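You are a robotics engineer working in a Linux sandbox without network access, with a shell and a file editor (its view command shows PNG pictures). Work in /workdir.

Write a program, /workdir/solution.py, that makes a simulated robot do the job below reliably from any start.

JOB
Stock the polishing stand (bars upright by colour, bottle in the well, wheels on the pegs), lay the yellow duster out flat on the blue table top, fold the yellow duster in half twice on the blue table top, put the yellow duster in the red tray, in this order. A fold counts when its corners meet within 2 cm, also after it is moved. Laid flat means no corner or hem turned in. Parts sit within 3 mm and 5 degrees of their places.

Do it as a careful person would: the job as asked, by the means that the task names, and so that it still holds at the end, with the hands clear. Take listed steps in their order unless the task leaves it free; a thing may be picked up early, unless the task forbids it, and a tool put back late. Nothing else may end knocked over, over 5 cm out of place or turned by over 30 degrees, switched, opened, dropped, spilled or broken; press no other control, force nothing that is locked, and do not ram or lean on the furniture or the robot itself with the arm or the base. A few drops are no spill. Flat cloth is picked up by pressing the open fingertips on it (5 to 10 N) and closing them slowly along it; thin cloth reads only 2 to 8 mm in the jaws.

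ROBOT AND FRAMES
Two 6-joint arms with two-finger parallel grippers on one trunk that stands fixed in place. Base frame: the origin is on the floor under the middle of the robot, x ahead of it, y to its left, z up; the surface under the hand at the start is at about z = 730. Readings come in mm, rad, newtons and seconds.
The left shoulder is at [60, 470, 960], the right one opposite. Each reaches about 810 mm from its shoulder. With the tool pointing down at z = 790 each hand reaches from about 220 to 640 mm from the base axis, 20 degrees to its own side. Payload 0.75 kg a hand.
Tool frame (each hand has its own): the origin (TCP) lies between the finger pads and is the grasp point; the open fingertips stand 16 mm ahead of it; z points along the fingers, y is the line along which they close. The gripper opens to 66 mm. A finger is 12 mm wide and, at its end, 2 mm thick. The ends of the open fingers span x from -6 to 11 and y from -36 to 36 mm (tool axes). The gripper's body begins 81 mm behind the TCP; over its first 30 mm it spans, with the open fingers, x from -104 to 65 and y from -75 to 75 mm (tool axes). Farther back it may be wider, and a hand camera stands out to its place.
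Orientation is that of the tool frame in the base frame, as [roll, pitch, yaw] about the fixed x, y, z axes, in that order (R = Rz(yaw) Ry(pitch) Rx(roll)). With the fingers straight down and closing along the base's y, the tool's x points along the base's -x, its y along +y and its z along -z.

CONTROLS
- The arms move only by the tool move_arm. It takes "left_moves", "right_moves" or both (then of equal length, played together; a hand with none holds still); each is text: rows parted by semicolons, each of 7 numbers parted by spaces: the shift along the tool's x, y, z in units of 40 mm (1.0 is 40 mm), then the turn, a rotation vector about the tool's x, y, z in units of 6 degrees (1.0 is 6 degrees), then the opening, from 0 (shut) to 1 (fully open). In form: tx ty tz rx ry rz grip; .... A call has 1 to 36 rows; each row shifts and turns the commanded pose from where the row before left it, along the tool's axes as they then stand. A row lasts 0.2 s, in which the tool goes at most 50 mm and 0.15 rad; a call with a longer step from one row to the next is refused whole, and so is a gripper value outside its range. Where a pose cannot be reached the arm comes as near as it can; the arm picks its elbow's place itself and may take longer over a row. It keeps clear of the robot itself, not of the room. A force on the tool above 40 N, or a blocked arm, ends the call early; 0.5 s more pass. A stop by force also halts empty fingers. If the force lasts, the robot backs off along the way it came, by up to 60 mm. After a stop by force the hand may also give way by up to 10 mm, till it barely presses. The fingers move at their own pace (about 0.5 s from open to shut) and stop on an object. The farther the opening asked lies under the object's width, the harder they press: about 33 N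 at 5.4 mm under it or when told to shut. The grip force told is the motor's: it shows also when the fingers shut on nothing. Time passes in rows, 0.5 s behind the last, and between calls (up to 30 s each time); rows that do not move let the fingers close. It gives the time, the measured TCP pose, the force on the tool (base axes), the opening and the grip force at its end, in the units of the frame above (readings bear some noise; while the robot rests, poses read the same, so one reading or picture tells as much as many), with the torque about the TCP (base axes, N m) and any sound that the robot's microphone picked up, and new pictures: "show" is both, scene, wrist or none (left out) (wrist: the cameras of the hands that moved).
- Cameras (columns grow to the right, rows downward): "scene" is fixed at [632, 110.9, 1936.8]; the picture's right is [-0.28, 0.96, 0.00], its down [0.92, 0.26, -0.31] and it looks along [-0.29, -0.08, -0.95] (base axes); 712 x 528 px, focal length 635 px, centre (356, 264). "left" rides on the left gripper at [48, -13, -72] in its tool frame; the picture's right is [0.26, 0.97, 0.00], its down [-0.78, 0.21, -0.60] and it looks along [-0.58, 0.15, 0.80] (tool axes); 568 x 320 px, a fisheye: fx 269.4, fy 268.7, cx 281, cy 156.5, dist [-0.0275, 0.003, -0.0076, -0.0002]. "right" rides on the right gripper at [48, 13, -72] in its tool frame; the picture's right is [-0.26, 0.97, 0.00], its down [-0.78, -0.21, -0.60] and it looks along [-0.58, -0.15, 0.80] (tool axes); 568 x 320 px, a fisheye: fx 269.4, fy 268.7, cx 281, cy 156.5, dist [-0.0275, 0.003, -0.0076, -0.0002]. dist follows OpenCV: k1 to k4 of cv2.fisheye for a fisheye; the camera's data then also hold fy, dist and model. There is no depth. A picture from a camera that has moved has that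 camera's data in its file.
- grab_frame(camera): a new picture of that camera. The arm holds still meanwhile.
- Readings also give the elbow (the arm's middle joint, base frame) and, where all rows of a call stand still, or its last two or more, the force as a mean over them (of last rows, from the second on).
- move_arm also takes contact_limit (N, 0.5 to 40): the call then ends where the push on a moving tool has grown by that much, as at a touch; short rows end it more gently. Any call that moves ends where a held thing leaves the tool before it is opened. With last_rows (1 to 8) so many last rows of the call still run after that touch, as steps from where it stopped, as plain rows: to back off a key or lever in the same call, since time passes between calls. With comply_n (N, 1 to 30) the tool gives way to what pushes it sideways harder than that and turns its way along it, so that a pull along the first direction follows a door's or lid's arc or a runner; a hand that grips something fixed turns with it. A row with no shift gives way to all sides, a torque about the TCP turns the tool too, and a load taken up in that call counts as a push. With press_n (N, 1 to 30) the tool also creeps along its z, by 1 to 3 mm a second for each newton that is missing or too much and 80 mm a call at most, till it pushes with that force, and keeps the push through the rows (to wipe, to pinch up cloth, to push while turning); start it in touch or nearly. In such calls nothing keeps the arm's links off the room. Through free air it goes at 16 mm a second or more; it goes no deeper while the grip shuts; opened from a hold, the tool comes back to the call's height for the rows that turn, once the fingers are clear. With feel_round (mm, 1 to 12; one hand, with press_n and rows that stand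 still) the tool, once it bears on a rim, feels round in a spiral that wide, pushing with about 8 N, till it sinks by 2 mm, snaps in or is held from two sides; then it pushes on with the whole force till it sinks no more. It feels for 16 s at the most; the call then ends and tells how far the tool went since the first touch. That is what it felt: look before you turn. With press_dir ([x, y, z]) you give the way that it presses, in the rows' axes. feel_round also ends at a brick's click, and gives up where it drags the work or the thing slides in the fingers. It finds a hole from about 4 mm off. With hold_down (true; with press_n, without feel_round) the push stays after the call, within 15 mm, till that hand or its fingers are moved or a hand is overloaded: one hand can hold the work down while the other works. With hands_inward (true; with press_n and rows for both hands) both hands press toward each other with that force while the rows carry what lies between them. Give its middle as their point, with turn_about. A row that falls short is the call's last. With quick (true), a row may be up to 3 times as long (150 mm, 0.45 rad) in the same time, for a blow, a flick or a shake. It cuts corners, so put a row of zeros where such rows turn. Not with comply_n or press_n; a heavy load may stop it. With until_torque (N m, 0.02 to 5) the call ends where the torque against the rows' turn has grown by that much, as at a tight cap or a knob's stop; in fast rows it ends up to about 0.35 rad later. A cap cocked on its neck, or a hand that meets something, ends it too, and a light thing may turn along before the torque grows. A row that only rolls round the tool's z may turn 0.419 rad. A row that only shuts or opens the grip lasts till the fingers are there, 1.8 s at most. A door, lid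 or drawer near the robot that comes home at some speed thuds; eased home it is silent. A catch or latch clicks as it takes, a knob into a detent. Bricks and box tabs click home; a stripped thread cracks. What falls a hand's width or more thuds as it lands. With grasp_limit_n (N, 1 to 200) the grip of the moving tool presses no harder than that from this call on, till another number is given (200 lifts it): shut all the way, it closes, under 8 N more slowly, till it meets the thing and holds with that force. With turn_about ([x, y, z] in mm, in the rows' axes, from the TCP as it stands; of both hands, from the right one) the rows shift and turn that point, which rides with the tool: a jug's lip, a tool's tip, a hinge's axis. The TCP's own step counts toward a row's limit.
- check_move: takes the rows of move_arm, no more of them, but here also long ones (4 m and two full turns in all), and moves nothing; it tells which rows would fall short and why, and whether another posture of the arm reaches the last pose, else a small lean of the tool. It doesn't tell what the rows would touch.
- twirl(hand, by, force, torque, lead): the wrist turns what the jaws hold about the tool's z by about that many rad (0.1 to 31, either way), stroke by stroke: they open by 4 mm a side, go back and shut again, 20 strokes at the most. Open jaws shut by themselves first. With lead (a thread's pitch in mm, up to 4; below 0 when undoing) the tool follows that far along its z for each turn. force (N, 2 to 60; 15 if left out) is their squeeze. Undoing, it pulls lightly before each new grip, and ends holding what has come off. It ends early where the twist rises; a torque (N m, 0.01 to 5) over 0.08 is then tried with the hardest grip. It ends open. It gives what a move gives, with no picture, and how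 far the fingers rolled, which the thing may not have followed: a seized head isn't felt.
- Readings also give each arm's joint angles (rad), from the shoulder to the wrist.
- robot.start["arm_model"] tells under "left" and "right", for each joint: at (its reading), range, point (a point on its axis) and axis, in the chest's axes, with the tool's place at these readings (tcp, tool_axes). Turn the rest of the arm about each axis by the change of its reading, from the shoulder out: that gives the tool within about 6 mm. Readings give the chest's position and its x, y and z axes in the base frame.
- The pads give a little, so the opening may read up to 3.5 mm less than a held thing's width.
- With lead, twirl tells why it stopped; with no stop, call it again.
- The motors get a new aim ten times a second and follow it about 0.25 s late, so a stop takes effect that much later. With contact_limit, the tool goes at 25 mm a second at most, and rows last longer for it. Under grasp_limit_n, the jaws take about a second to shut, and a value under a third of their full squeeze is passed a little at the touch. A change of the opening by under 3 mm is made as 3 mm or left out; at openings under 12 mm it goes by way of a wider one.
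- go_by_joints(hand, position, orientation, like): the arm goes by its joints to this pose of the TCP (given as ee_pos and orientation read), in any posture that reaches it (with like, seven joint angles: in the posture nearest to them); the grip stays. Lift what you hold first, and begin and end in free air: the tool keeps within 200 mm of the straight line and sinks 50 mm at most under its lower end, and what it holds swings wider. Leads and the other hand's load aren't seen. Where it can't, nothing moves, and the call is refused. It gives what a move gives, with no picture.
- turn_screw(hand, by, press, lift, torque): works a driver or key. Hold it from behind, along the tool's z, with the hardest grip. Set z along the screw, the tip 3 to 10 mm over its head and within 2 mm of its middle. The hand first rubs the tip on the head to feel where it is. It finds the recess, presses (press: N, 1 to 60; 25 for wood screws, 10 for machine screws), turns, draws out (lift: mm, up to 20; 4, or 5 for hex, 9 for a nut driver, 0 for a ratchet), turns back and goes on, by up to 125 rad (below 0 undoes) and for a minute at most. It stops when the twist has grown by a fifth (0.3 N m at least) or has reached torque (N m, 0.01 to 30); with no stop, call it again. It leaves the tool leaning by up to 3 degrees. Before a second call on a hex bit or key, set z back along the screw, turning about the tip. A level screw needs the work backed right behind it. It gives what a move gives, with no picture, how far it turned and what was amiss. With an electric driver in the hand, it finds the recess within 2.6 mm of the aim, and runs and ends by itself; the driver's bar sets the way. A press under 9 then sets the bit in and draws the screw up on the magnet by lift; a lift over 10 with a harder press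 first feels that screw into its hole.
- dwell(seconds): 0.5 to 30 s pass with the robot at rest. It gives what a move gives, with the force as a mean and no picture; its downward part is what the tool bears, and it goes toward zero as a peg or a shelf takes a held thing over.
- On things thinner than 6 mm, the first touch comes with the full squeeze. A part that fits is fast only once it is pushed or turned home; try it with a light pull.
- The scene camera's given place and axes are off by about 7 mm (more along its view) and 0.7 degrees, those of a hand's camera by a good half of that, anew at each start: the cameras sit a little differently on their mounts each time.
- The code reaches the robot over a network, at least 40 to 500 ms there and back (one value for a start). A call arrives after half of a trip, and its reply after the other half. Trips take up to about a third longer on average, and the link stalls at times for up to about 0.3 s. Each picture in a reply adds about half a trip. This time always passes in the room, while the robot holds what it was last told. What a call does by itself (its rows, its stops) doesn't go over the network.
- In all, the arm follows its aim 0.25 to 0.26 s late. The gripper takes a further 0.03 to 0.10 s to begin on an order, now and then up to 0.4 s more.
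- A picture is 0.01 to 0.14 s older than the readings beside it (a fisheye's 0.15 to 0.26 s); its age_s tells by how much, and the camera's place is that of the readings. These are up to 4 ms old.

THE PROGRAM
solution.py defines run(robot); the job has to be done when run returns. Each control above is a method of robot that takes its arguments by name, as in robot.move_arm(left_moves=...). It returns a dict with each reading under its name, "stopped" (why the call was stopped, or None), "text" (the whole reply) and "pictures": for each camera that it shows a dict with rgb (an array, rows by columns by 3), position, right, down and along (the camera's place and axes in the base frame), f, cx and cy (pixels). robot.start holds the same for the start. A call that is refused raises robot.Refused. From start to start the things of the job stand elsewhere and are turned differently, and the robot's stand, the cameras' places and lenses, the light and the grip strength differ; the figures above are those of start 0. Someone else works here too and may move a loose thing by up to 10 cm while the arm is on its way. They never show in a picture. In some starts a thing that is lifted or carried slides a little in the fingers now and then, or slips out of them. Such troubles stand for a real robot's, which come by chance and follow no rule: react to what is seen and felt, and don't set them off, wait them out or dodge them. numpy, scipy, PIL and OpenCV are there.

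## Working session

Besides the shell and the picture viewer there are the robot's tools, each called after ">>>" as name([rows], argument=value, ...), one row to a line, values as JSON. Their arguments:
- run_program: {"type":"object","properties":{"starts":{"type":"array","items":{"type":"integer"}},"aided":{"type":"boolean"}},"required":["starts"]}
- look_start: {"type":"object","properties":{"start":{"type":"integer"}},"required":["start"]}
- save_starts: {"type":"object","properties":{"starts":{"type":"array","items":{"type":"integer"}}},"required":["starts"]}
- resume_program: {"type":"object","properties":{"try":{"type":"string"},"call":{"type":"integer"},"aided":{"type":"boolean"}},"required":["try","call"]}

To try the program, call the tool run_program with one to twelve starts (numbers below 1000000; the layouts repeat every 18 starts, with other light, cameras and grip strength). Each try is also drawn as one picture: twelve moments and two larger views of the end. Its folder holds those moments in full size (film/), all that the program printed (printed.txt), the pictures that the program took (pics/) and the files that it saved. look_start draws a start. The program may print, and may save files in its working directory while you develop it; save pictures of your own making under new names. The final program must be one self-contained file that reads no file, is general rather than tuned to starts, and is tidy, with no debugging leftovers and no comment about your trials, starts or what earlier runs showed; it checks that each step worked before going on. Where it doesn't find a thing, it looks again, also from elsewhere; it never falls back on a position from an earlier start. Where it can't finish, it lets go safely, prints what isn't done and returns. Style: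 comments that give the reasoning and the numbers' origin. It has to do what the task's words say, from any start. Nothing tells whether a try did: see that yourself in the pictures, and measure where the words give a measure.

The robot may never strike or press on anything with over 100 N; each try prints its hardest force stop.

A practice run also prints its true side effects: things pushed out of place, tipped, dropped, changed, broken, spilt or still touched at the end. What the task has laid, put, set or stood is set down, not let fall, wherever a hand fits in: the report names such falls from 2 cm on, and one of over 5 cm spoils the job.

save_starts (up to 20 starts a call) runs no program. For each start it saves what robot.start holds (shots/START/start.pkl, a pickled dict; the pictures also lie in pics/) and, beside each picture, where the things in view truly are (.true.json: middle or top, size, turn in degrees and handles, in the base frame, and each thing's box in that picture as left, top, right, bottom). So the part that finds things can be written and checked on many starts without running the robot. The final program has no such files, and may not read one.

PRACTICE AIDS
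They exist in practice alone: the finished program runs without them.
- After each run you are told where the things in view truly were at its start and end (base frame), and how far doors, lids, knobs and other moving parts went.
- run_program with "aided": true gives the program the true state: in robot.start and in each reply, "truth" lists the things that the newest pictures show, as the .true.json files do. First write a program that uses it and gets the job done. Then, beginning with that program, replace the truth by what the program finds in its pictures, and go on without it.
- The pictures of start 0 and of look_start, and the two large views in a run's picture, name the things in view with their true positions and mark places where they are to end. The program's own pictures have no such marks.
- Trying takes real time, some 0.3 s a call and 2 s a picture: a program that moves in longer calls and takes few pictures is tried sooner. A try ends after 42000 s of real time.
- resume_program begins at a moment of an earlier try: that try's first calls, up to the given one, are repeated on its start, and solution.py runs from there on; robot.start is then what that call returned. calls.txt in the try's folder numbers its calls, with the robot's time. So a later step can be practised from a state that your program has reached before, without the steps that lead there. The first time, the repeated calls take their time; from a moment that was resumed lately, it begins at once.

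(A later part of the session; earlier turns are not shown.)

View /workdir/v/a.png

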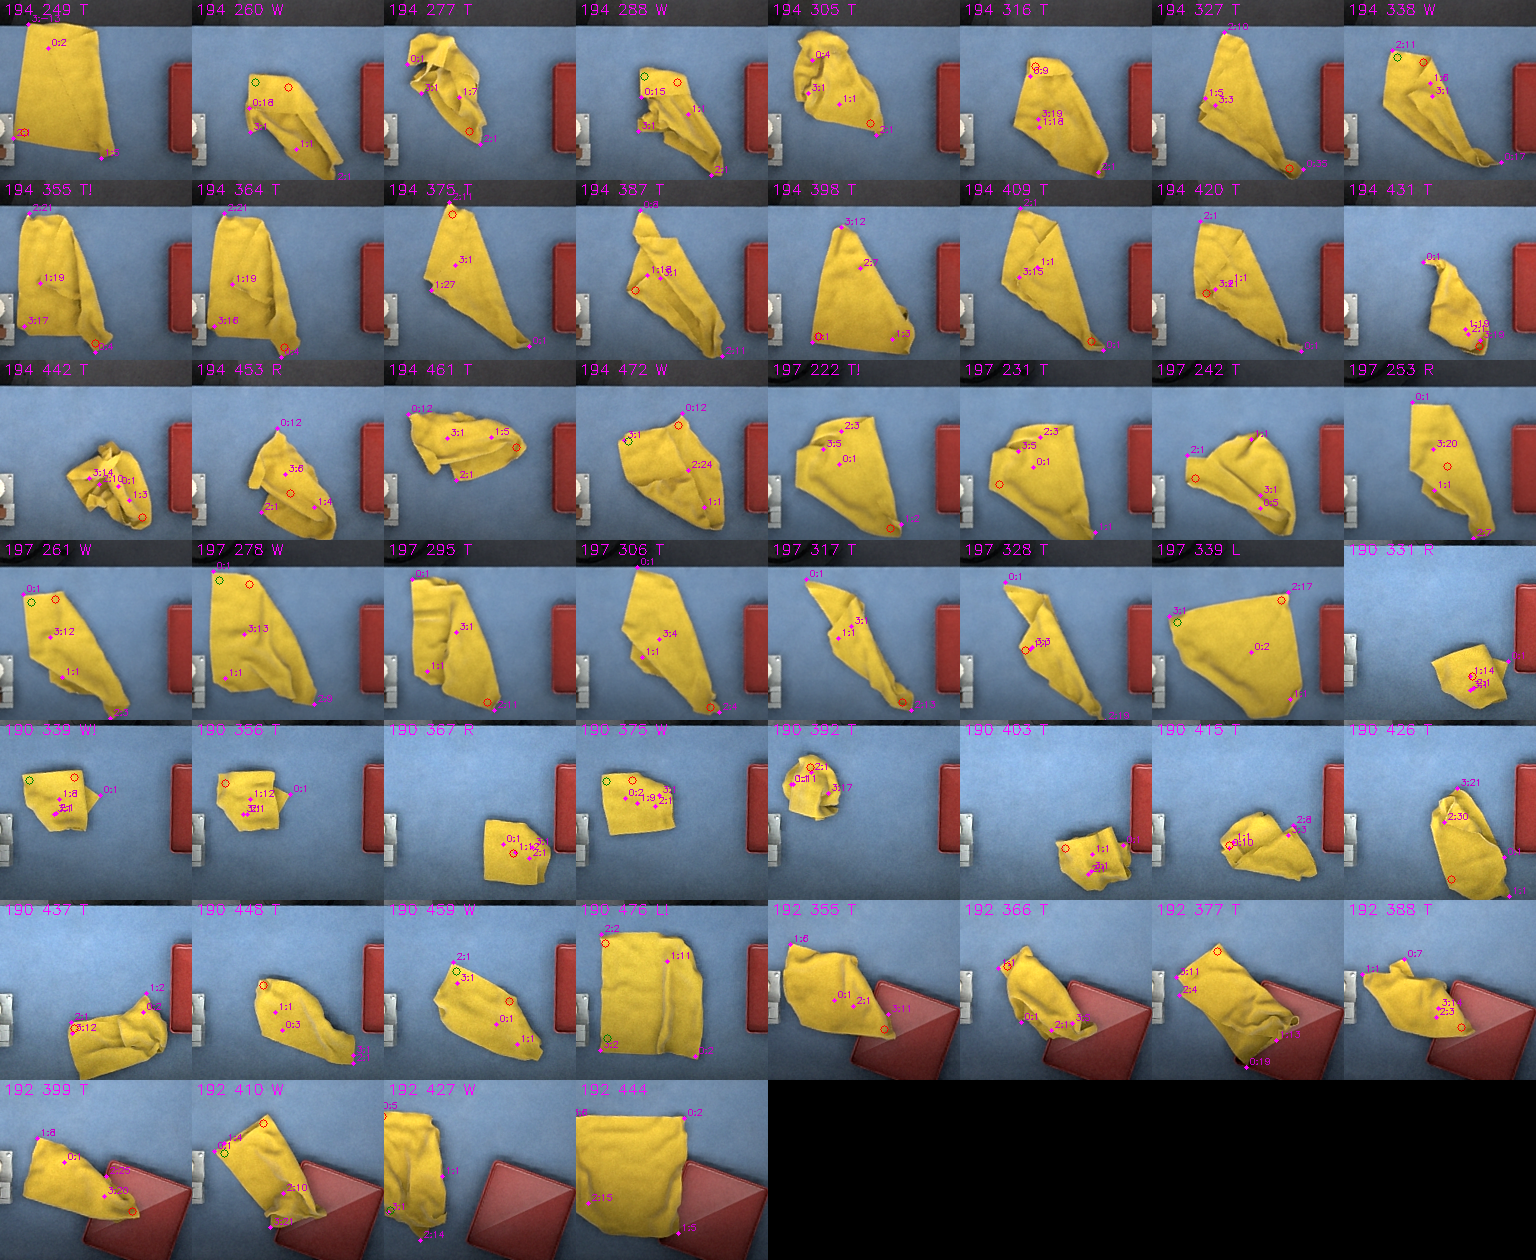

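View /workdir/v/b.png

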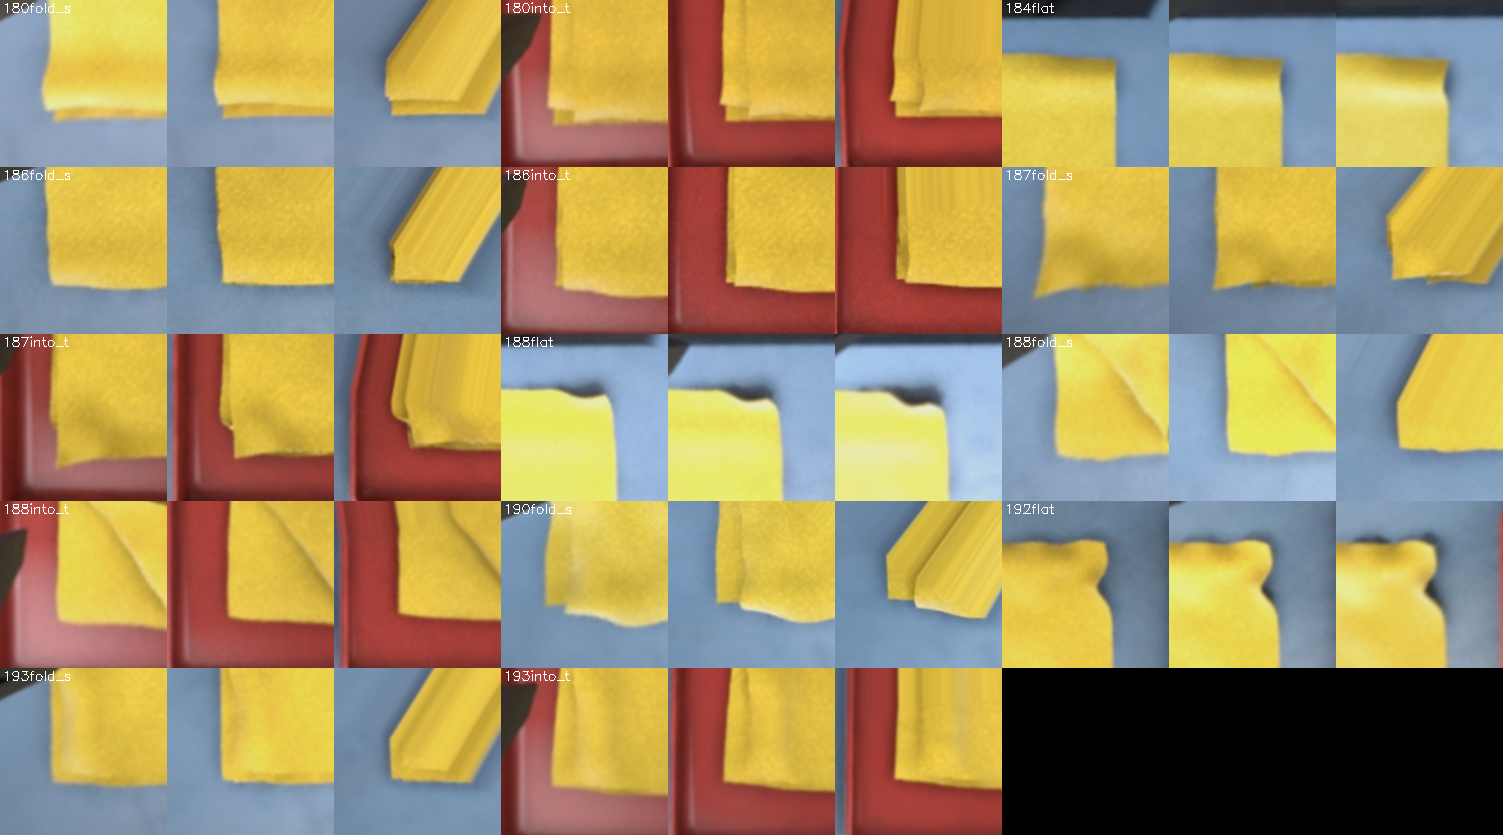

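```bash
cd /workdir && wc -l src/* && cat src/60_hands.py
```

```text
   104 src/00_head.py
   237 src/10_arm.py
   219 src/20_vision.py
   313 src/30_world.py
   218 src/40_parts.py
    78 src/45_room.py
   365 src/50_stock.py
   219 src/55_cloth.py
   267 src/60_hands.py
   342 src/70_duster.py
   209 src/80_fold.py
    44 src/90_job.py
  2615 total
# ---------------------------------------------------------------- pinching and carrying cloth

PINCH = np.array([TIP_X, 0.0, TIP])     # where the fingertips meet, in the tool frame
SPAN = 36.0                             # the opening with which a pinch begins; from less the cloth slips out
PRESS = 6.0                             # N; with the joints' friction the fingertips then press about 9
TILTS = np.arange(-24, 79, 3) * DEG
# Corner points of the hand: its bracket, the room that this needs as it comes down, rails, camera, wrist and fingers.
HAND_SHAPE = np.vstack([box_points(-104, 0, -42, 42, -111, -81), box_points(-118, 0, -42, 42, -240, -111),
                        box_points(-28, 28, -75, 75, -111, -81), box_points(30, 72, -34, 34, -110, -61),
                        box_points(-45, 45, -45, 45, -260, -140), box_points(-2, 9, -20, 20, TIP, TIP)])


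class Lost(Failed):
    """The duster is out of sight, or a hand did not get it, or no longer has it."""

    def __str__(self):
        return "it was lost from sight or from the hand"


def tips_at(point, heading, lean=0.0, pitch=0.0, roll=0.0):
    """A hand with its fingertips at a point, and the ridge in its jaws along `heading`. The fingers swing from
    straight down by `lean` along the ridge, which leaves the jaws level, and then by `pitch` to its left."""
    R = rot(pitch * rot_z(heading)[:, 0]) @ hand_turn(heading, lean) @ rot_z(-roll)
    return Pose(point - R @ PINCH, R)


def reaching(arm, point, heading, least=-np.inf, roll=0.0):
    """Such poses for each of the TILTS in the arm's plane, with no less lean than `least`."""
    off = bearing(arm, point) - heading
    leans = np.maximum(least, np.arcsin(np.sin(TILTS) * np.cos(off)))
    pitches = np.arctan(np.tan(TILTS) * np.sin(off))
    return [tips_at(point, heading, lean, pitch, roll) for lean, pitch in zip(leans, pitches)]


def least_lean(apart):
    """Hands that face each other have to lean apart by so much, or their brackets meet."""
    return min(36 * DEG, (255 - apart) * 0.22 * DEG)


def tips(arm):
    return arm.pose(PINCH)


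def holding(arm):
    return 0.8 < arm.width < 16         # empty jaws read 0, a pinch of the duster 2 and more


def closing(span, step):
    """Openings, one for each row, that shut the jaws slowly. They take no small steps under 12 mm."""
    return np.r_[np.linspace(span, 13, int(span / step) - 1)[1:], 0, 0]


def angle_of(way):
    return np.arctan2(way[1], way[0])


def left_of(way):
    return np.array([-way[1], way[0]])


def bearing(arm, point):
    """The heading from the shoulder to a point: leaning this way lengthens the reach most."""
    return angle_of(point[:2] - arm.shoulder[:2])


def skid(arm, point):
    """How far a hand slides outward as it presses there and its soft joints give: 5 mm at a reach of 650."""
    out = (point - arm.shoulder) * (1, 1, 0) / 650
    return 5.5 * out * norm(out)


def heading_of(pose):
    """The heading that a hand has when it is set upright by the shortest turn."""
    axis = np.cross(pose.R[:, 2], -UP)
    return angle_of(-rot(unit(axis) * np.arctan2(norm(axis), -pose.R[2, 2])) @ pose.R[:, 0])


def hands_gaps(lefts, rights):
    """The gap between the hands for each pair of these poses: the widest slab that fits between them."""
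    yaw = angle_of(lefts[0](PINCH) - rights[0](PINCH))
    normals = np.array([(rot_z(yaw + turn * DEG) @ rot_y(tilt * DEG))[:, 0]
                        for turn in (-30, 0, 30) for tilt in range(-45, 46, 15)]).T
    left, right = (np.array([pose(HAND_SHAPE) for pose in poses]) @ normals for poses in (lefts, rights))
    return (left.min(1)[:, None] - right.max(1)).max(2)


def forearm_gap(arm, pose, other):
    """How near the other hand, at its pose, is to the axis of this arm's forearm."""
    return norm(np.linspace(*arm.joints_at(arm.solve(pose)), 12)[:, None] - other(HAND_BODY)).min()


def paced(stations, speed):
    """One row of numbers for each row of a move through these stations."""
    lengths = np.r_[0, np.cumsum(norm(np.diff(stations, axis=0)) + 1e-3)]
    marks = lengths[-1] * np.r_[0, eased(lengths[-1] / speed)]
    return np.array([np.interp(marks, lengths, column) for column in np.transpose(stations)]).T


def flinging(end, way, start, run, length):
    """The points, one for each row, at which the fingertips fling out what hangs `length` below them, and lay it down.

    Let straight down, its lower end would as likely turn under as not. So the hands go along `way` for half of its
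    swing, from `start` to `run` beyond the `end`, and drop as it whips out ahead of them. Then they draw it back, slowly
    lest it slide on. The numbers are those that opened the worst curled ends in a model of a hanging chain.
    """
    low = 0.54 * length
    swing = [(start, length + 40), (0.47 * start + 0.53 * run, length + 22), (run, length + 40), (run - 32, min(length, low + 122))]
    drag = paced([(run - 46, low), (0.56 * (run - 46), 0.8 * low), (0.24 * (run - 46), 0.45 * low), (8, 24), (0, 9)], 28)
    return [at(end + step * way, height) for step, height in [*swing, *drag]]


class Pincher(Stocker):
    rolls = None                        # by how much each hand, as it pinched, was turned from facing the other

    def carried(self, arm, options, quick_rows):
        """A path through one of each row's poses: it tilts the hand as little and as smoothly as the reach and
        the things around allow. The first row of `options` is where the hand stands."""
        offs = np.array([rotvec(arm.pose.R @ pose.R.T) for pose in options[0]])
        first = np.argmin(norm(offs))
        columns, body = self.obstacles(), hand_points(8)
        change, calm_rows = np.abs(TILTS - TILTS[:, None]), len(options) - 1 - quick_rows
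        totals, rows, choices, joints = 9 * change[first], [], [], []
        for k, poses in enumerate(options[1:], 1):
            askew = rot(offs[first] * max(0.0, 1 - k / max(12, 0.6 * calm_rows)))     # what the hand is turned otherwise goes out on the way
            rows.append([Pose(pose(PINCH) - askew @ pose.R @ PINCH, askew @ pose.R) for pose in poses])
            joints.append(np.array([arm.solve(pose) for pose in rows[-1]]))
            rooms = np.minimum(joints[-1] - arm.low, arm.high - joints[-1]).min(1)
            gaps = np.array([min(columns.clearance(pose(body)), pose(HAND_BODY)[:, 2].min() - TABLE_Z) for pose in rows[-1]])
            steps = change + 99 * (change > (7 if k <= calm_rows else 19) * DEG)
            if k > calm_rows:           # a joint turns 0.4 rad in a row; for more, the row lasts longer
                steps = steps + 20 * (np.abs(joints[-1][:, None] - joints[-2]).max(2) - 0.36).clip(0)
            choices.append((totals + steps).argmin(1))
            totals = (totals + steps).min(1) + 0.3 * np.abs(TILTS) + 100 * (0.05 - rooms).clip(0) + 0.3 * (15 - gaps).clip(0)
            totals += (0.75 - joints[-1][:, 2]).clip(0)     # with the elbow bent less, under 2 cm of reach are left
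        path, k = [], totals.argmin()
        for poses, choice in zip(rows[::-1], choices[::-1]):
            path.insert(0, poses[k])
            k = choice[k]
        gap, room = min(columns.clearance(pose(body)) for pose in path), min(arm.room(pose) for pose in path)  # dbg
        if gap < 8 or room < 0: note("CARRY TIGHT", arm.name, gap, room)  # dbg
        return path

    def carry(self, arm, points, heading=None, speed=22.0, fling=()):
        """Take the fingertips through the points, and then through those of a `fling`, one in each row.
        By the last of the former the hand is turned to `heading`, or else in line with the arm."""
        points = paced([tips(arm), *points], speed)
        near, far = bearing(arm, points[0]), bearing(arm, points[-1])
        headings = np.linspace(near + wrap(heading_of(arm.pose) - near),
                               far + (0.0 if heading is None else wrap(heading - far)), len(points))
        rows = [*zip(points, headings), *((point, headings[-1]) for point in fling)]
        self.bear({arm: self.carried(arm, [reaching(arm, *row) for row in rows], len(fling))}, len(fling))

    def carry_both(self, middles, apart, speed=22.0, toe=0.0, fling=(), slope=0.0):
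        """The same for the middle between both hands' fingertips. By the second point the hands are so far apart
        and side by side, the line between them rising to the left by the angle `slope`. With `toe` they turn
        the ends of what they hold away from the robot."""
        left, right = tips(self.left), tips(self.right)
        undone = np.maximum(0.0, 1 - np.arange(len(middles) + 1) / 2)
        yaws, spans = undone * wrap(angle_of(left - right) - np.pi / 2), apart + undone * (norm(left - right) - apart)
        slopes = slope + undone * (np.arcsin(unit(left - right)[2]) - slope)
        stations = [*paced(np.c_[[(left + right) / 2, *middles], 200 * yaws, slopes, spans], speed),     # a turn counts 200 mm a rad
                    *((*point, 0.0, slope, apart) for point in fling)]
        paths = {arm: self.carried(arm, [
            reaching(arm, (x, y, z) + side * span / 2 * rot_z(turn / 200) @ (0, np.cos(rise), np.sin(rise)), turn / 200 - side * np.pi / 2,
                     least_lean(span), self.rolls[arm.name] - side * toe)
            for x, y, z, turn, rise, span in stations], len(fling))
            for arm, side in zip(self.arms, (1, -1))}
        gap = min(hands_gaps([a], [b]).min() for a, b in zip(*paths.values()))  # dbg
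        if gap < 10: note("HANDS TIGHT", gap)  # dbg
        self.bear(paths, len(fling))

    def bear(self, paths, quick_rows=0):
        """Play paths, their last rows in a quick call, and make sure that the hands still hold."""
        count = len(next(iter(paths.values()))) - quick_rows
        for part, options in [(slice(count), {})] + [(slice(count, None), {"quick": True})] * (quick_rows > 0):
            if self.play({arm: path[part] for arm, path in paths.items()}, **options):
                raise Lost
            self.check_hold(*paths)

    def check_hold(self, *arms):
        if not all(holding(arm) for arm in arms):
            raise Lost

    def pinch_options(self, arm, spot, along, turns, span):
        """(cost, pose) for the ways to pinch at a spot, with the ridge turned from the direction `along` by
        one of `turns`. Upright and unturned is best."""
        columns, points, ahead = self.obstacles(), hand_points(span), bearing(arm, spot)
        options = []
        for turn, flip in itertools.product(np.multiply(turns, DEG), (0, np.pi)):
            heading = angle_of(along) + turn + flip
            off = abs(wrap(heading - ahead))
            for lean in np.arange(-36, 37, 6) * DEG if off < 150 * DEG else ():
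                pose = tips_at(at(spot, 0), heading, lean)
                if min(arm.room(pose), arm.room(hovering(pose, 75))) > 0.02:
                    gap = min(columns.clearance(pose(points)), columns.clearance(hovering(pose, 75)(points)))
                    if gap > 4:
                        options.append((1.5 * abs(lean) + lean ** 2 + abs(turn) + 0.25 * off - min(gap, 20) / 20, pose))
        return options

    def pinch_pose(self, arm, spot, along, turns=(0,), span=SPAN):
        """The best of those poses, or None."""
        options = self.pinch_options(arm, spot, along, turns, span)
        return min(options, key=lambda option: option[0], default=(0, None))[1]

    def best_pair(self, lefts, rights):
        """Of both hands' options, the cheapest pair (cost, left pose, right pose) that leaves room between the
        hands, and with which the wrists can turn till the hands are side by side; or None."""
        if not lefts or not rights:
            return None
        turn = wrap(np.pi / 2 - angle_of(lefts[0][1](PINCH) - rights[0][1](PINCH)))
        costs = [np.array([cost + 99 * (abs(wrap(heading_of(pose) - bearing(arm, pose.p)) + turn) > 145 * DEG)
                           for cost, pose in options]) for arm, options in zip(self.arms, (lefts, rights))]
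        lefts, rights = ([pose for _, pose in options] for options in (lefts, rights))
        totals = costs[0][:, None] + costs[1] + 99 * (hands_gaps(lefts, rights) < 15) + abs(turn) / 2
        for i, k in zip(*np.unravel_index(totals.argsort(axis=None), totals.shape)):
            if totals[i, k] > 50 or abs(turn) > 112 * DEG:
                return None
            # Closer than 65 mm the robot takes the arms to meet.
            if min(forearm_gap(self.left, lefts[i], rights[k]), forearm_gap(self.right, rights[k], lefts[i])) > 70:
                return totals[i, k], lefts[i], rights[k]
        return None

    def pinch_both(self, left, right, span=SPAN, together=False):
        """Pinch at both poses, the nearer one first, since the other arm reaches over it. Returns their distance.

        Closing `together`, both hands press before either draws the duster out of shape.
        """
        facing = angle_of(left(PINCH) - right(PINCH))
        self.rolls = {"left": heading_of(left) - facing - np.pi, "right": heading_of(right) - facing}
        for arm, pose in sorted(zip(self.arms, (left, right)), key=lambda pair: pair[1].p[0]):
            if together:
                self.touch(arm, pose.moved(-skid(arm, pose.p)), span, PRESS)
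            else:
                self.pinch(arm, pose, span)
        if together:
            # Meanwhile they draw apart a little, or the ridge between them would come out crooked.
            rows = {arm: [(side * 0.6 * rot_z(facing)[:, 0], np.zeros(3), width, arm.side) for width in closing(span, 5)]
                    for arm, side in zip(self.arms, (1, -1))}
            if self.send(rows, {"grasp_limit_n": 200}):
                self.hold_still({arm: 0 for arm in self.arms}, 2)       # the ridge shifting in the jaws can stop them
            note("pinched both", self.left.width, self.right.width)
            self.check_hold(*self.arms)
        return norm(tips(self.left) - tips(self.right))

    def touch(self, arm, pose, span, force):
        """Come down on the table at a pose, the fingers `span` apart."""
        if pose is None or self.fly(arm, hovering(pose, 75), opening=span) or self.go(arm, hovering(pose, 18), speed=15):
            raise Lost
        self.play({arm: [pose.raised(9)]})
        self.press(arm, force, 8)
        note("pressed", arm.name, tips(arm), arm.pose.p - pose.p, arm.force, "heading", heading_of(pose) / DEG, "lean", np.arccos(min(1, -pose.R[2, 2])) / DEG)

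    def stroke(self, arm, path, widths, force):
        """Go through a path on the table while the fingertips keep pressing."""
        self.play({arm: path}, {arm: widths}, pressing=True, press_n=force, press_dir=list(arm.aim_R.T @ -UP), grasp_limit_n=200)

    def pinch(self, arm, pose, span=SPAN):
        """Press the open fingertips on the table at a pose and close them."""
        self.touch(arm, pose, span, PRESS)
        widths = closing(span, 6)
        self.stroke(arm, [arm.pose] * len(widths), widths, PRESS)
        note("pinched", arm.name, arm.pose.p - pose.p, arm.force, arm.width)
        self.check_hold(arm)

    def let_go(self, *arms):
        self.hold_still({arm: 24.0 for arm in arms}, 2)
        self.play({arm: line(arm.pose, hovering(arm.pose, FLIGHT), 15) for arm in arms})
```

```bash
cd /workdir && cat src/70_duster.py
```

```text
# ---------------------------------------------------------------- spreading the duster
#
# The duster keeps a crease wherever it is bent back sharply. So a corner that may be turned in is never
# pinched, and the piece in the jaws, which can't turn over, always goes in front when the duster is laid.

X, Y = np.eye(2)
# A hem is pinched with one finger on the bare table, so that no strip is left over that could turn under.
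HEM_DEPTH, HEM_END = SPAN / 2 - 3.5, 15.0
HANG = SIDE - 14                        # of the duster below two such pinches
TRAIL = SIDE * 2 ** 0.5 - 28            # and below one such pinch
LAYER = 2.5                             # the duster's thickness
LONG_GRIP = 185.0                       # hands farther apart than this lean little, and hold most of a hem
OPEN_SHARE = 0.72                       # a duster that covers more of its area can't be lying double
TOE = 15 * DEG                          # bows the hanging duster so that its lower corners point away from the robot


class Spreader(Pincher):
    true_hem = X                        # the direction from the hem that the last lay left free, into the duster
    moves_left = 60                     # it takes about ten to spread it, but luck varies widely

    @property
    def lane(self):
        """From where to where along y the table is free between stand and tray."""
        return self.stand(box_points(*STAND_BOX))[:, 1].max(), self.tray(TRAY)[:, 1].min()

    @property
    def bed(self):
        """The middle of the duster's place: in that lane, as near as platform and table allow."""
        near = max(PLATFORM_X + 84, self.table.p[0] - TABLE_HALF[0] + 20)
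        # The right arm runs out of reach when the table stands far to the left, so keep to the stand's side.
        return np.array([near + SIDE / 2, min(self.lane[0] + SIDE / 2 + 34, np.mean(self.lane))])

    @property
    def farthest(self):
        """How far ahead the fingertips may go, for the rails on the wall."""
        return self.table.p[0] + TABLE_HALF[0] - 46

    def duster(self, height=2.0):
        """The duster's outline in a new picture from above."""
        for _ in range(3):
            view = self.look()
            cloth = cloth_in(view, height)
            if cloth:
                self.find_tray(view)
                return cloth
        raise Lost

    def within_reach(self, middle, apart, toe=0.0):
        """Whether both hands, side by side, can hold the duster so far apart about this point."""
        columns, body = self.obstacles(), hand_points(8)
        return all(any(arm.room(pose) > 0.08 and columns.clearance(pose(body)) > 10 and pose(HAND_BODY)[:, 2].min() > TABLE_Z + 15
                       for pose in reaching(arm, middle + side * apart / 2 * np.r_[Y, 0], -side * np.pi / 2,
                                            least_lean(apart), self.rolls[arm.name] - side * toe))
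                   for arm, side in zip(self.arms, (1, -1)))

    def hem_grip(self, cloth, hem, exact, deeper=0.0, away=False):
        """Both hands' poses as far apart on a hem as they can get, or None. With the hands side by side the
        hem faces the robot, or else `away` from it. An `exact` grip has both corners with the ridges along the hem."""
        stations = [HEM_END, hem.length - HEM_END]
        if not exact:
            stations += [station for trim in (20, 45, 70) for station in (HEM_END + trim, hem.length - HEM_END - trim)
                         if hem.length - trim > LONG_GRIP + 2 * HEM_END]
        options, grips = {}, []
        for arm, station in itertools.product(self.arms, stations):
            at_corner = station < 30 or hem.whole and station > hem.length - 30
            spot = cloth.nearest(hem.start + station * hem.way) + (HEM_DEPTH + deeper) * hem.inward
            turns = (-10, 0, 10) if exact else (-10, 0, 10, 80, 90, 100) if at_corner else (-20, -10, 0, 10, 20, 70, 90, 110)
            options[arm, station] = self.pinch_options(arm, spot, hem.way, turns, SPAN)
        for left, right in itertools.permutations(stations, 2):
            if (abs(left - right) > min(LONG_GRIP, hem.length - 2 * HEM_END - 1)
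                    and (cross(hem.inward, hem.way) * (left - right) < 0) == away):
                pair = self.best_pair(options[self.left, left], options[self.right, right])
                if pair:
                    grips.append((pair[0] - abs(left - right) / 20, *pair[1:]))
        return min(grips, key=lambda grip: grip[0])[1:] if grips else None

    def take_hem(self, hem, grip):
        """Pinch a hem. Returns how far apart to hold the hands, the y for their middle that keeps the duster
        in its lane, and how long it hangs."""
        note("HEM", hem.start, hem.end, hem.chance, hem.doubt)
        apart = self.pinch_both(*grip) - 5
        spare = max(0.0, SIDE - 2 * HEM_END - apart)        # of the held hem, beyond the second hand
        corner_right = norm(tips(self.right)[:2] - hem.start) < hem.length / 2
        self.true_hem = X if spare > 0.8 * SIDE or hem.whole else Y if corner_right else -Y
        return apart, self.bed[1] - spare * (0.45 if corner_right else 0.0), np.hypot(HANG, 0.7 * spare)

    def fling(self, points, apart, toe=0.0):
        """Lift what both hands hold to the first of the points, take it through the others and let go."""
        here, start = (tips(self.left) + tips(self.right))[:2] / 2, points[0]
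        via = at((2 * here + start[:2]) / 3, 0.5 * (start[2] - TABLE_Z))
        self.carry_both([via, start - 45 * UP, start], apart, toe=toe, fling=points[1:])
        self.let_go(*self.arms)

    def lay_back(self, hem, grip):
        """Take the duster by a hem that faces the robot, and lay it on its place from the far edge to the near one."""
        apart, y, length = self.take_hem(hem, grip)
        end, toe = np.array([self.bed[0] - SIDE / 2 + 30, y]), TOE * (apart > LONG_GRIP)
        run = min(265.0, self.farthest - 70 - end[0])
        while run > 200 and not self.within_reach(at(end + run * X, length + 40), apart, toe):
            run -= 5
        note("run", run, apart)
        self.fling(flinging(end, X, run - 230, run, length), apart, toe)

    def lay_forward(self, hem, grip, away):
        """Take the duster by a hem and lay it so that the opposite hem lies before the robot.

        If the held hem faces the robot, this turns the duster over, and that hem is laid back on top of it.
        """
        apart, y, length = self.take_hem(hem, grip)
        end = np.array([self.bed[0] + SIDE / 2, y])
        start = max(0.0, end[0] - self.farthest + 30)
        while start < 80 and not self.within_reach(at(end - start * X, length + 40), apart):
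            start += 5
        points = flinging(end, -X, start, 205, length)
        limit = end[0] - (0 if away else 95)
        while len(points) > 5 and not (points[-1][0] <= limit and self.within_reach(points[-1], apart)
                                       and self.within_reach(at(points[-1], 14), apart) | (not away)):
            points.pop()
        x, height = points[-1][0], points[-1][2] - TABLE_Z
        rest = [(x, 14)] if away else [(x, 0.7 * height), (x - 20, 0.4 * height), (x - 55, 26), (x - 80, 13)]
        note("run", start, apart, x, height)
        if height > 14:
            points += list(paced([points[-1], *(at((x, y), height) for x, height in rest)], 24))[1:]
        self.true_hem = X
        self.fling(points, apart)

    def facing(self, cloth, hem):
        """The turn, and the place for the duster's middle, that bring a hem before both hands; or None."""
        angle = -angle_of(hem.inward)
        outline, ends = ((points - cloth.middle) @ rot_z(angle)[:2, :2].T for points in (cloth.outline, np.array([hem.start, hem.end])))
        near = self.bed[0] - SIDE / 2 + 8 if hem.length > LONG_GRIP else PLATFORM_X + 135     # close hands lean apart
        goal = np.array([min(near - ends[0, 0], self.farthest + 10 - outline[:, 0].max()), self.lane[0] + 28 - outline[:, 1].min()])
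        reach = norm(goal + ends - self.right.shoulder[:2]).min()
        fits = goal[1] + outline[:, 1].max() < self.lane[1] + 10 and reach < 665 and abs(angle) < 75 * DEG    # more crumples it
        return (angle, goal) if fits and (abs(angle) > 10 * DEG or norm(goal - cloth.middle) > 12) else None

    def slide(self, cloth, angle, goal):
        """Press both open fingertips on the duster's middle, and turn and shift it on the table."""
        arm, parts = self.left, eased(max(abs(angle) / 0.09, norm(goal - cloth.middle) / 8))
        heading = bearing(arm, (goal + cloth.middle) / 2) - angle / 2
        for lean in np.array([0, 9, -9, 18, -18, 27, 36]) * DEG:
            path = [tips_at(at(cloth.middle + part ** 2 * (goal - cloth.middle), 0), heading + part * angle, lean)
                    for part in [0, *parts]]
            if min(arm.room(pose) for pose in [hovering(path[0], 75), *path]) > 0.02:
                break
        note("SLIDE", angle / DEG, cloth.middle, goal, lean / DEG)
        self.touch(arm, path[0], FULL_OPEN, 4)
        self.stroke(arm, [pose.raised(arm.pose.p[2] - path[0].p[2]) for pose in path[1:]], FULL_OPEN, 4)
        self.go(arm, hovering(arm.pose, FLIGHT), speed=15)
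        self.true_hem = X

    def trail(self, cloth, deeper, repeats):
        """Hang the duster from one of its tips, which untangles it, and lay it out from there."""
        # It folds most easily along its threads, and those run with the hems.
        places = [(-corner.inward, [(corner.point + (HEM_END + deeper) * leg + (HEM_DEPTH + deeper) * unit(other - other @ leg * leg), leg)
                                    if corner.angle > 70 * DEG else (corner.inside(28 + deeper), leg)
                                    for leg, other in itertools.permutations(corner.legs)])
                  for corner in sorted(cloth.corners(), key=lambda corner: -corner.chance)]
        skip = max(0, repeats - 1) % 3          # taken by the same tip again, it falls the same way
        places = places[skip:] + places[:skip]
        for arm, (out, spots) in itertools.product(self.arms, places + [(X, [(cloth.middle, X), (cloth.middle, Y)])]):
            options = [option for spot, way in spots for option in self.pinch_options(arm, spot, way, (-10, 0, 10), SPAN + deeper)]
            if options:
                break
        # The tip is to go in front, and the wrist has to be able to turn it there.
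        turn = self.trail_course() - angle_of(out)
        pose = min(options, key=lambda option: option[0] + abs(wrap(heading_of(option[1]) + turn + 45 * DEG)), default=(0, None))[1]
        self.pinch(arm, pose, SPAN + deeper)
        if arm is self.left:
            self.lay_trail(-45 * DEG + np.clip(wrap(heading_of(pose) + turn + 45 * DEG), -0.8, 0.8))
        else:                           # only fetch it
            self.carry(arm, [tips(arm) + 380 * UP, at(self.bed - (60, 60), 380)])

    def trail_course(self):
        return max(42 * DEG, np.arccos(min(1.0, (self.farthest - 75 - PLATFORM_X - 130) / TRAIL)))

    def lay_trail(self, heading):
        """Lay what the left hand holds from the near right to the far left. What hangs lowest is always one of
        the duster's own corners, and that comes to lie before both hands."""
        arm, way = self.left, rot_z(self.trail_course())[:2, 0]
        end = np.array([PLATFORM_X + 130, self.bed[1] - 145]) + TRAIL * way
        start, *points = flinging(end, -way, TRAIL - 240, TRAIL - 10, TRAIL + 15)
        self.carry(arm, [at(tips(arm), max(200, tips(arm)[2] - TABLE_Z)), start - 40 * UP, start], heading, fling=points)
        self.let_go(arm)
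        self.true_hem = X

    def pinning(self, point, level, way, width, step):
        """The pose with one fingertip at a point and the other `width` away along `way`, lower by `step`.
        Without that step the hand has the axes `level`."""
        R = rot(np.arctan(step / max(width, 25)) * np.cross(UP, np.r_[way, 0])) @ level
        return Pose(point - R @ PINCH + R[:, 1] * np.sign(R[:2, 1] @ way) * width / 2, R)

    def unroll(self, spot, way, lead, thickness, turns=(0, -15, 15)):
        """Set the shut jaws down `lead` mm before a spot and slide them there. Then one fingertip pins the duster,
        and the other, a layer higher, strokes on along `way`."""
        options = [(*option, arm) for arm in self.arms
                   for option in self.pinch_options(arm, spot + 33 * way, left_of(way), turns, FULL_OPEN)]
        for _, level, arm in sorted(options, key=lambda option: option[0]):
            along = unit(level.R[:2, 1]) * np.sign(level.R[:2, 1] @ way)
            pin = spot + 25 * (way - along)
            first, last = (self.pinning(at(point, thickness), level.R, along, 0, -LAYER) for point in (pin - lead * along, pin))
            if min(arm.room(first), arm.room(hovering(first, 75))) > 0.02:
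                self.park(self.other(arm))
                self.fly(arm, hovering(first, 75), opening=0)
                self.go(arm, first.raised(4), last.raised(4), speed=10)
                self.press(arm, 4, 4 + thickness)
                pin, widths = tips(arm), np.linspace(13, FULL_OPEN, 11)
                self.stroke(arm, [self.pinning(pin, level.R, along, width, -LAYER) for width in widths], widths, 4)
                note("unroll", arm.name, pin - (0, 0, 730), tips(arm) - pin)
                self.go(arm, hovering(arm.pose, FLIGHT), speed=15)
                return
        note("unroll out of reach")

    def iron(self, cloth, corners):
        """Open corners that are turned onto the duster."""
        middle = cloth.quad().mean(0)
        for corner in corners:
            out, short = unit(corner - middle), norm(cloth.nearest(corner) - corner)
            note("IRON", corner, short)
            # The corner's tip lies twice as far in as its fold.
            self.unroll(corner - (2 * short + 15) * out, out, 0, LAYER, range(-45, 46, 15))

    def stretch(self, cloth):
        """Draw out the ripples that would make a fold run askew: press near each slack corner and pull outward."""
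        for corner in cloth.slack_corners():
            out = unit(corner - cloth.middle)
            options = [(*option, arm) for arm in self.arms
                       for option in self.pinch_options(arm, corner - 24 * out, out, range(-90, 90, 30), 0)]
            if options:
                _, end, arm = min(options, key=lambda option: option[0])
                self.park(self.other(arm))
                self.touch(arm, end.moved(np.r_[-18 * out, 0]), 0, 3)
                self.play({arm: [arm.pose.moved(arm.slack + np.r_[step * out, 0]) for step in (4, 9, 14, 18)]}, pressing=True)
                self.go(arm, arm.pose.raised(30), speed=6)      # slowly, since the soft arm springs back as it lifts
                self.let_go(arm)

    def put_down(self, arm):
        """Lay what one hand holds on the duster's place, clear of stand and tray, and let go."""
        end = self.bed - (SIDE / 2 - 30, 95)
        with suppress(Failed):
            if holding(arm) and tips(arm)[2] > TABLE_Z + 60:
                if arm is self.left:
                    return self.lay_trail(None)
                self.carry(arm, [at(end + step * X, height) for step, height in ((190, 300), (120, 220), (20, 60), (0, 12))],
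                           heading_of(arm.pose))
        self.let_go(arm)

    def release(self):
        """Put down whatever the hands hold, and take them out of the picture. The left has more reach and goes last."""
        if holding(self.left) and self.right.width < 16:
            self.let_go(self.right)
            self.park(self.right)
        for arm in sorted(self.arms, key=holding):
            if arm.width < 16 or tips(arm)[2] < TABLE_Z + 55:
                self.put_down(arm)
            self.park(arm)

    def likely_hems(self, cloth, last, sheet):
        """The hems worth pinching after the lay `last`, the most promising first."""
        opened = cloth.area > OPEN_SHARE * SIDE ** 2
        # Where that lay should have left a true hem, it may look less like one.
        trust = {"O": 0.6, "F": 0.6, "W": 0.2}.get(last, 0.0)
        # If the duster has come out short, the hem that was held is the one that lies turned in.
        suspect = opened and last in ("W", "L") and not (sheet and cloth.frame()[2][0] > SIDE - 8)

        def merit(hem):
            place = -1 if suspect and hem.inward[0] > 0.7 else hem.inward @ (self.true_hem * (not suspect, 1))
            return 2 * place + 4 * hem.chance + 3 * hem.whole + min(hem.length, SIDE - 10) / 12 - max(hem.doubt, 2.5)

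        # On an open duster any long hem is a better bet than to begin anew.
        hems = [hem for hem in (cloth.sides() if sheet else cloth.hems()) if opened and hem.length > LONG_GRIP
                or hem.chance + trust * (hem.inward @ self.true_hem > 0.5) > 0.58]
        return sorted(hems, key=merit, reverse=True)

    def next_move(self, cloth, done, gain):
        """A letter for the move that the duster needs next, and that move. `done` has the letters so far:
        Trail, Walk along a part of a hem, Lay by a whole hem, Forward, Over, Iron, Rotate, Stretch, and ! where one failed.
        `gain` is the share of the duster's area that the last one has brought out."""
        failures, share = done[-6:].count("!"), cloth.area / SIDE ** 2
        lays = "".join(letter for letter in done.split("T")[-1] if letter in "WLFO")
        opened, turned, deeper = share > OPEN_SHARE, lays.endswith(("O", "F")), 3.0 * (failures % 3)
        anew = "T", lambda: self.trail(cloth, 2 * deeper, done[len(done.rstrip("T!")):].count("T"))
        # A duster that lies double passes for a smaller one, and a lay by its corners only clamps the layers.
        doubled = lays.endswith("LL") and not opened
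        if not (done or opened) or doubled or len(lays) + failures >= (14 if opened or turned else 7 if share > 0.6 else 4):
            return anew
        if turned and "R" not in done[-2:] and cloth.outline[:, 0].min() < self.table.p[0] - TABLE_HALF[0] + 4:
            return "R", lambda: self.slide(cloth, 0.0, cloth.middle + 55 * X)      # what looks like a hem is the table's edge
        sheet = share > 0.85 and cloth.square()
        if (sheet or turned) and not done.endswith("I"):
            corners = [corner for corner, short in zip(cloth.quad(), cloth.shortfalls())
                       if BLUNT <= short < 45 and (sheet or corner[0] < cloth.middle[0])]
            if corners:
                return "I", lambda: self.iron(cloth, corners)
        # A corner that ironing hasn't opened is turned under. If a fling doesn't free it, it has to come on top.
        since = done.replace("O", "T").split("T")[-1]
        over = since.count("LI") + since.count("WI") > 1 if sheet else opened and done.endswith(("W", "L")) and abs(gain) < 0.03
        hems = self.likely_hems(cloth, lays[-1:], sheet)
        for hem in hems:
            for exact, away in itertools.product((True, False) if hem.whole else (False,), (False, True)):
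                if away and not (hem.whole or opened and hem.length > LONG_GRIP + 2 * HEM_END):
                    continue
                grip = self.hem_grip(cloth, hem, exact, deeper, away)
                if grip and (away or over):
                    return "F" if away else "O", lambda: self.lay_forward(hem, grip, away)
                if grip:
                    return "L" if hem.whole else "W", lambda: self.lay_back(hem, grip)
                if hem.whole and not exact and hem.inward[0] > 0.8 and not done.endswith("R") and self.facing(cloth, hem):
                    return "R", lambda: self.slide(cloth, *self.facing(cloth, hem))
        for hem in hems if "R" not in done[-2:] else ():
            if self.facing(cloth, hem):
                return "R", lambda: self.slide(cloth, *self.facing(cloth, hem))
        return anew

    def spread(self):
        """Lay the duster out flat. Returns its outline.

        Trailed, it shows a corner with a stretch of its hems. Held there and at a point of one hem, it hangs
        with that corner's other hem free, and so that shows whole when it is laid. By that it is laid out.
        """
        done, area = "", 0.0
        while self.moves_left > 0:
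            self.moves_left -= 1
            try:
                cloth = self.duster()
                cloth_truth(self, "SPREAD?")
                note("RECT", cloth.frame()[2], cloth.shortfalls(), cloth.area ** .5, [(round(float(k.doubt), 1), round(float(k.chance), 1)) for k in cloth.corners() if k.doubt < 4.5], [(round(h.length), h.whole) for h in cloth.hems()])
                self.done = done  # dbg
                checkpoint(self)
                # A corner that has been ironed open stands up a little, and so looks shorter.
                flat = cloth.flat(BLUNT + 4 * done.endswith(("I", "S")))
                if flat and (done.endswith("S") or not len(cloth.slack_corners())):
                    note("FLAT")
                    return cloth
                letter, move = ("S", lambda: self.stretch(cloth)) if flat else self.next_move(cloth, done, (cloth.area - area) / SIDE ** 2)
                done, area = done + letter, cloth.area
                note("DOING", done)
                move()
            except Failed:
                done += "!"
            self.release()
        raise Failed("it would not come to lie flat, or not fold neatly")
```

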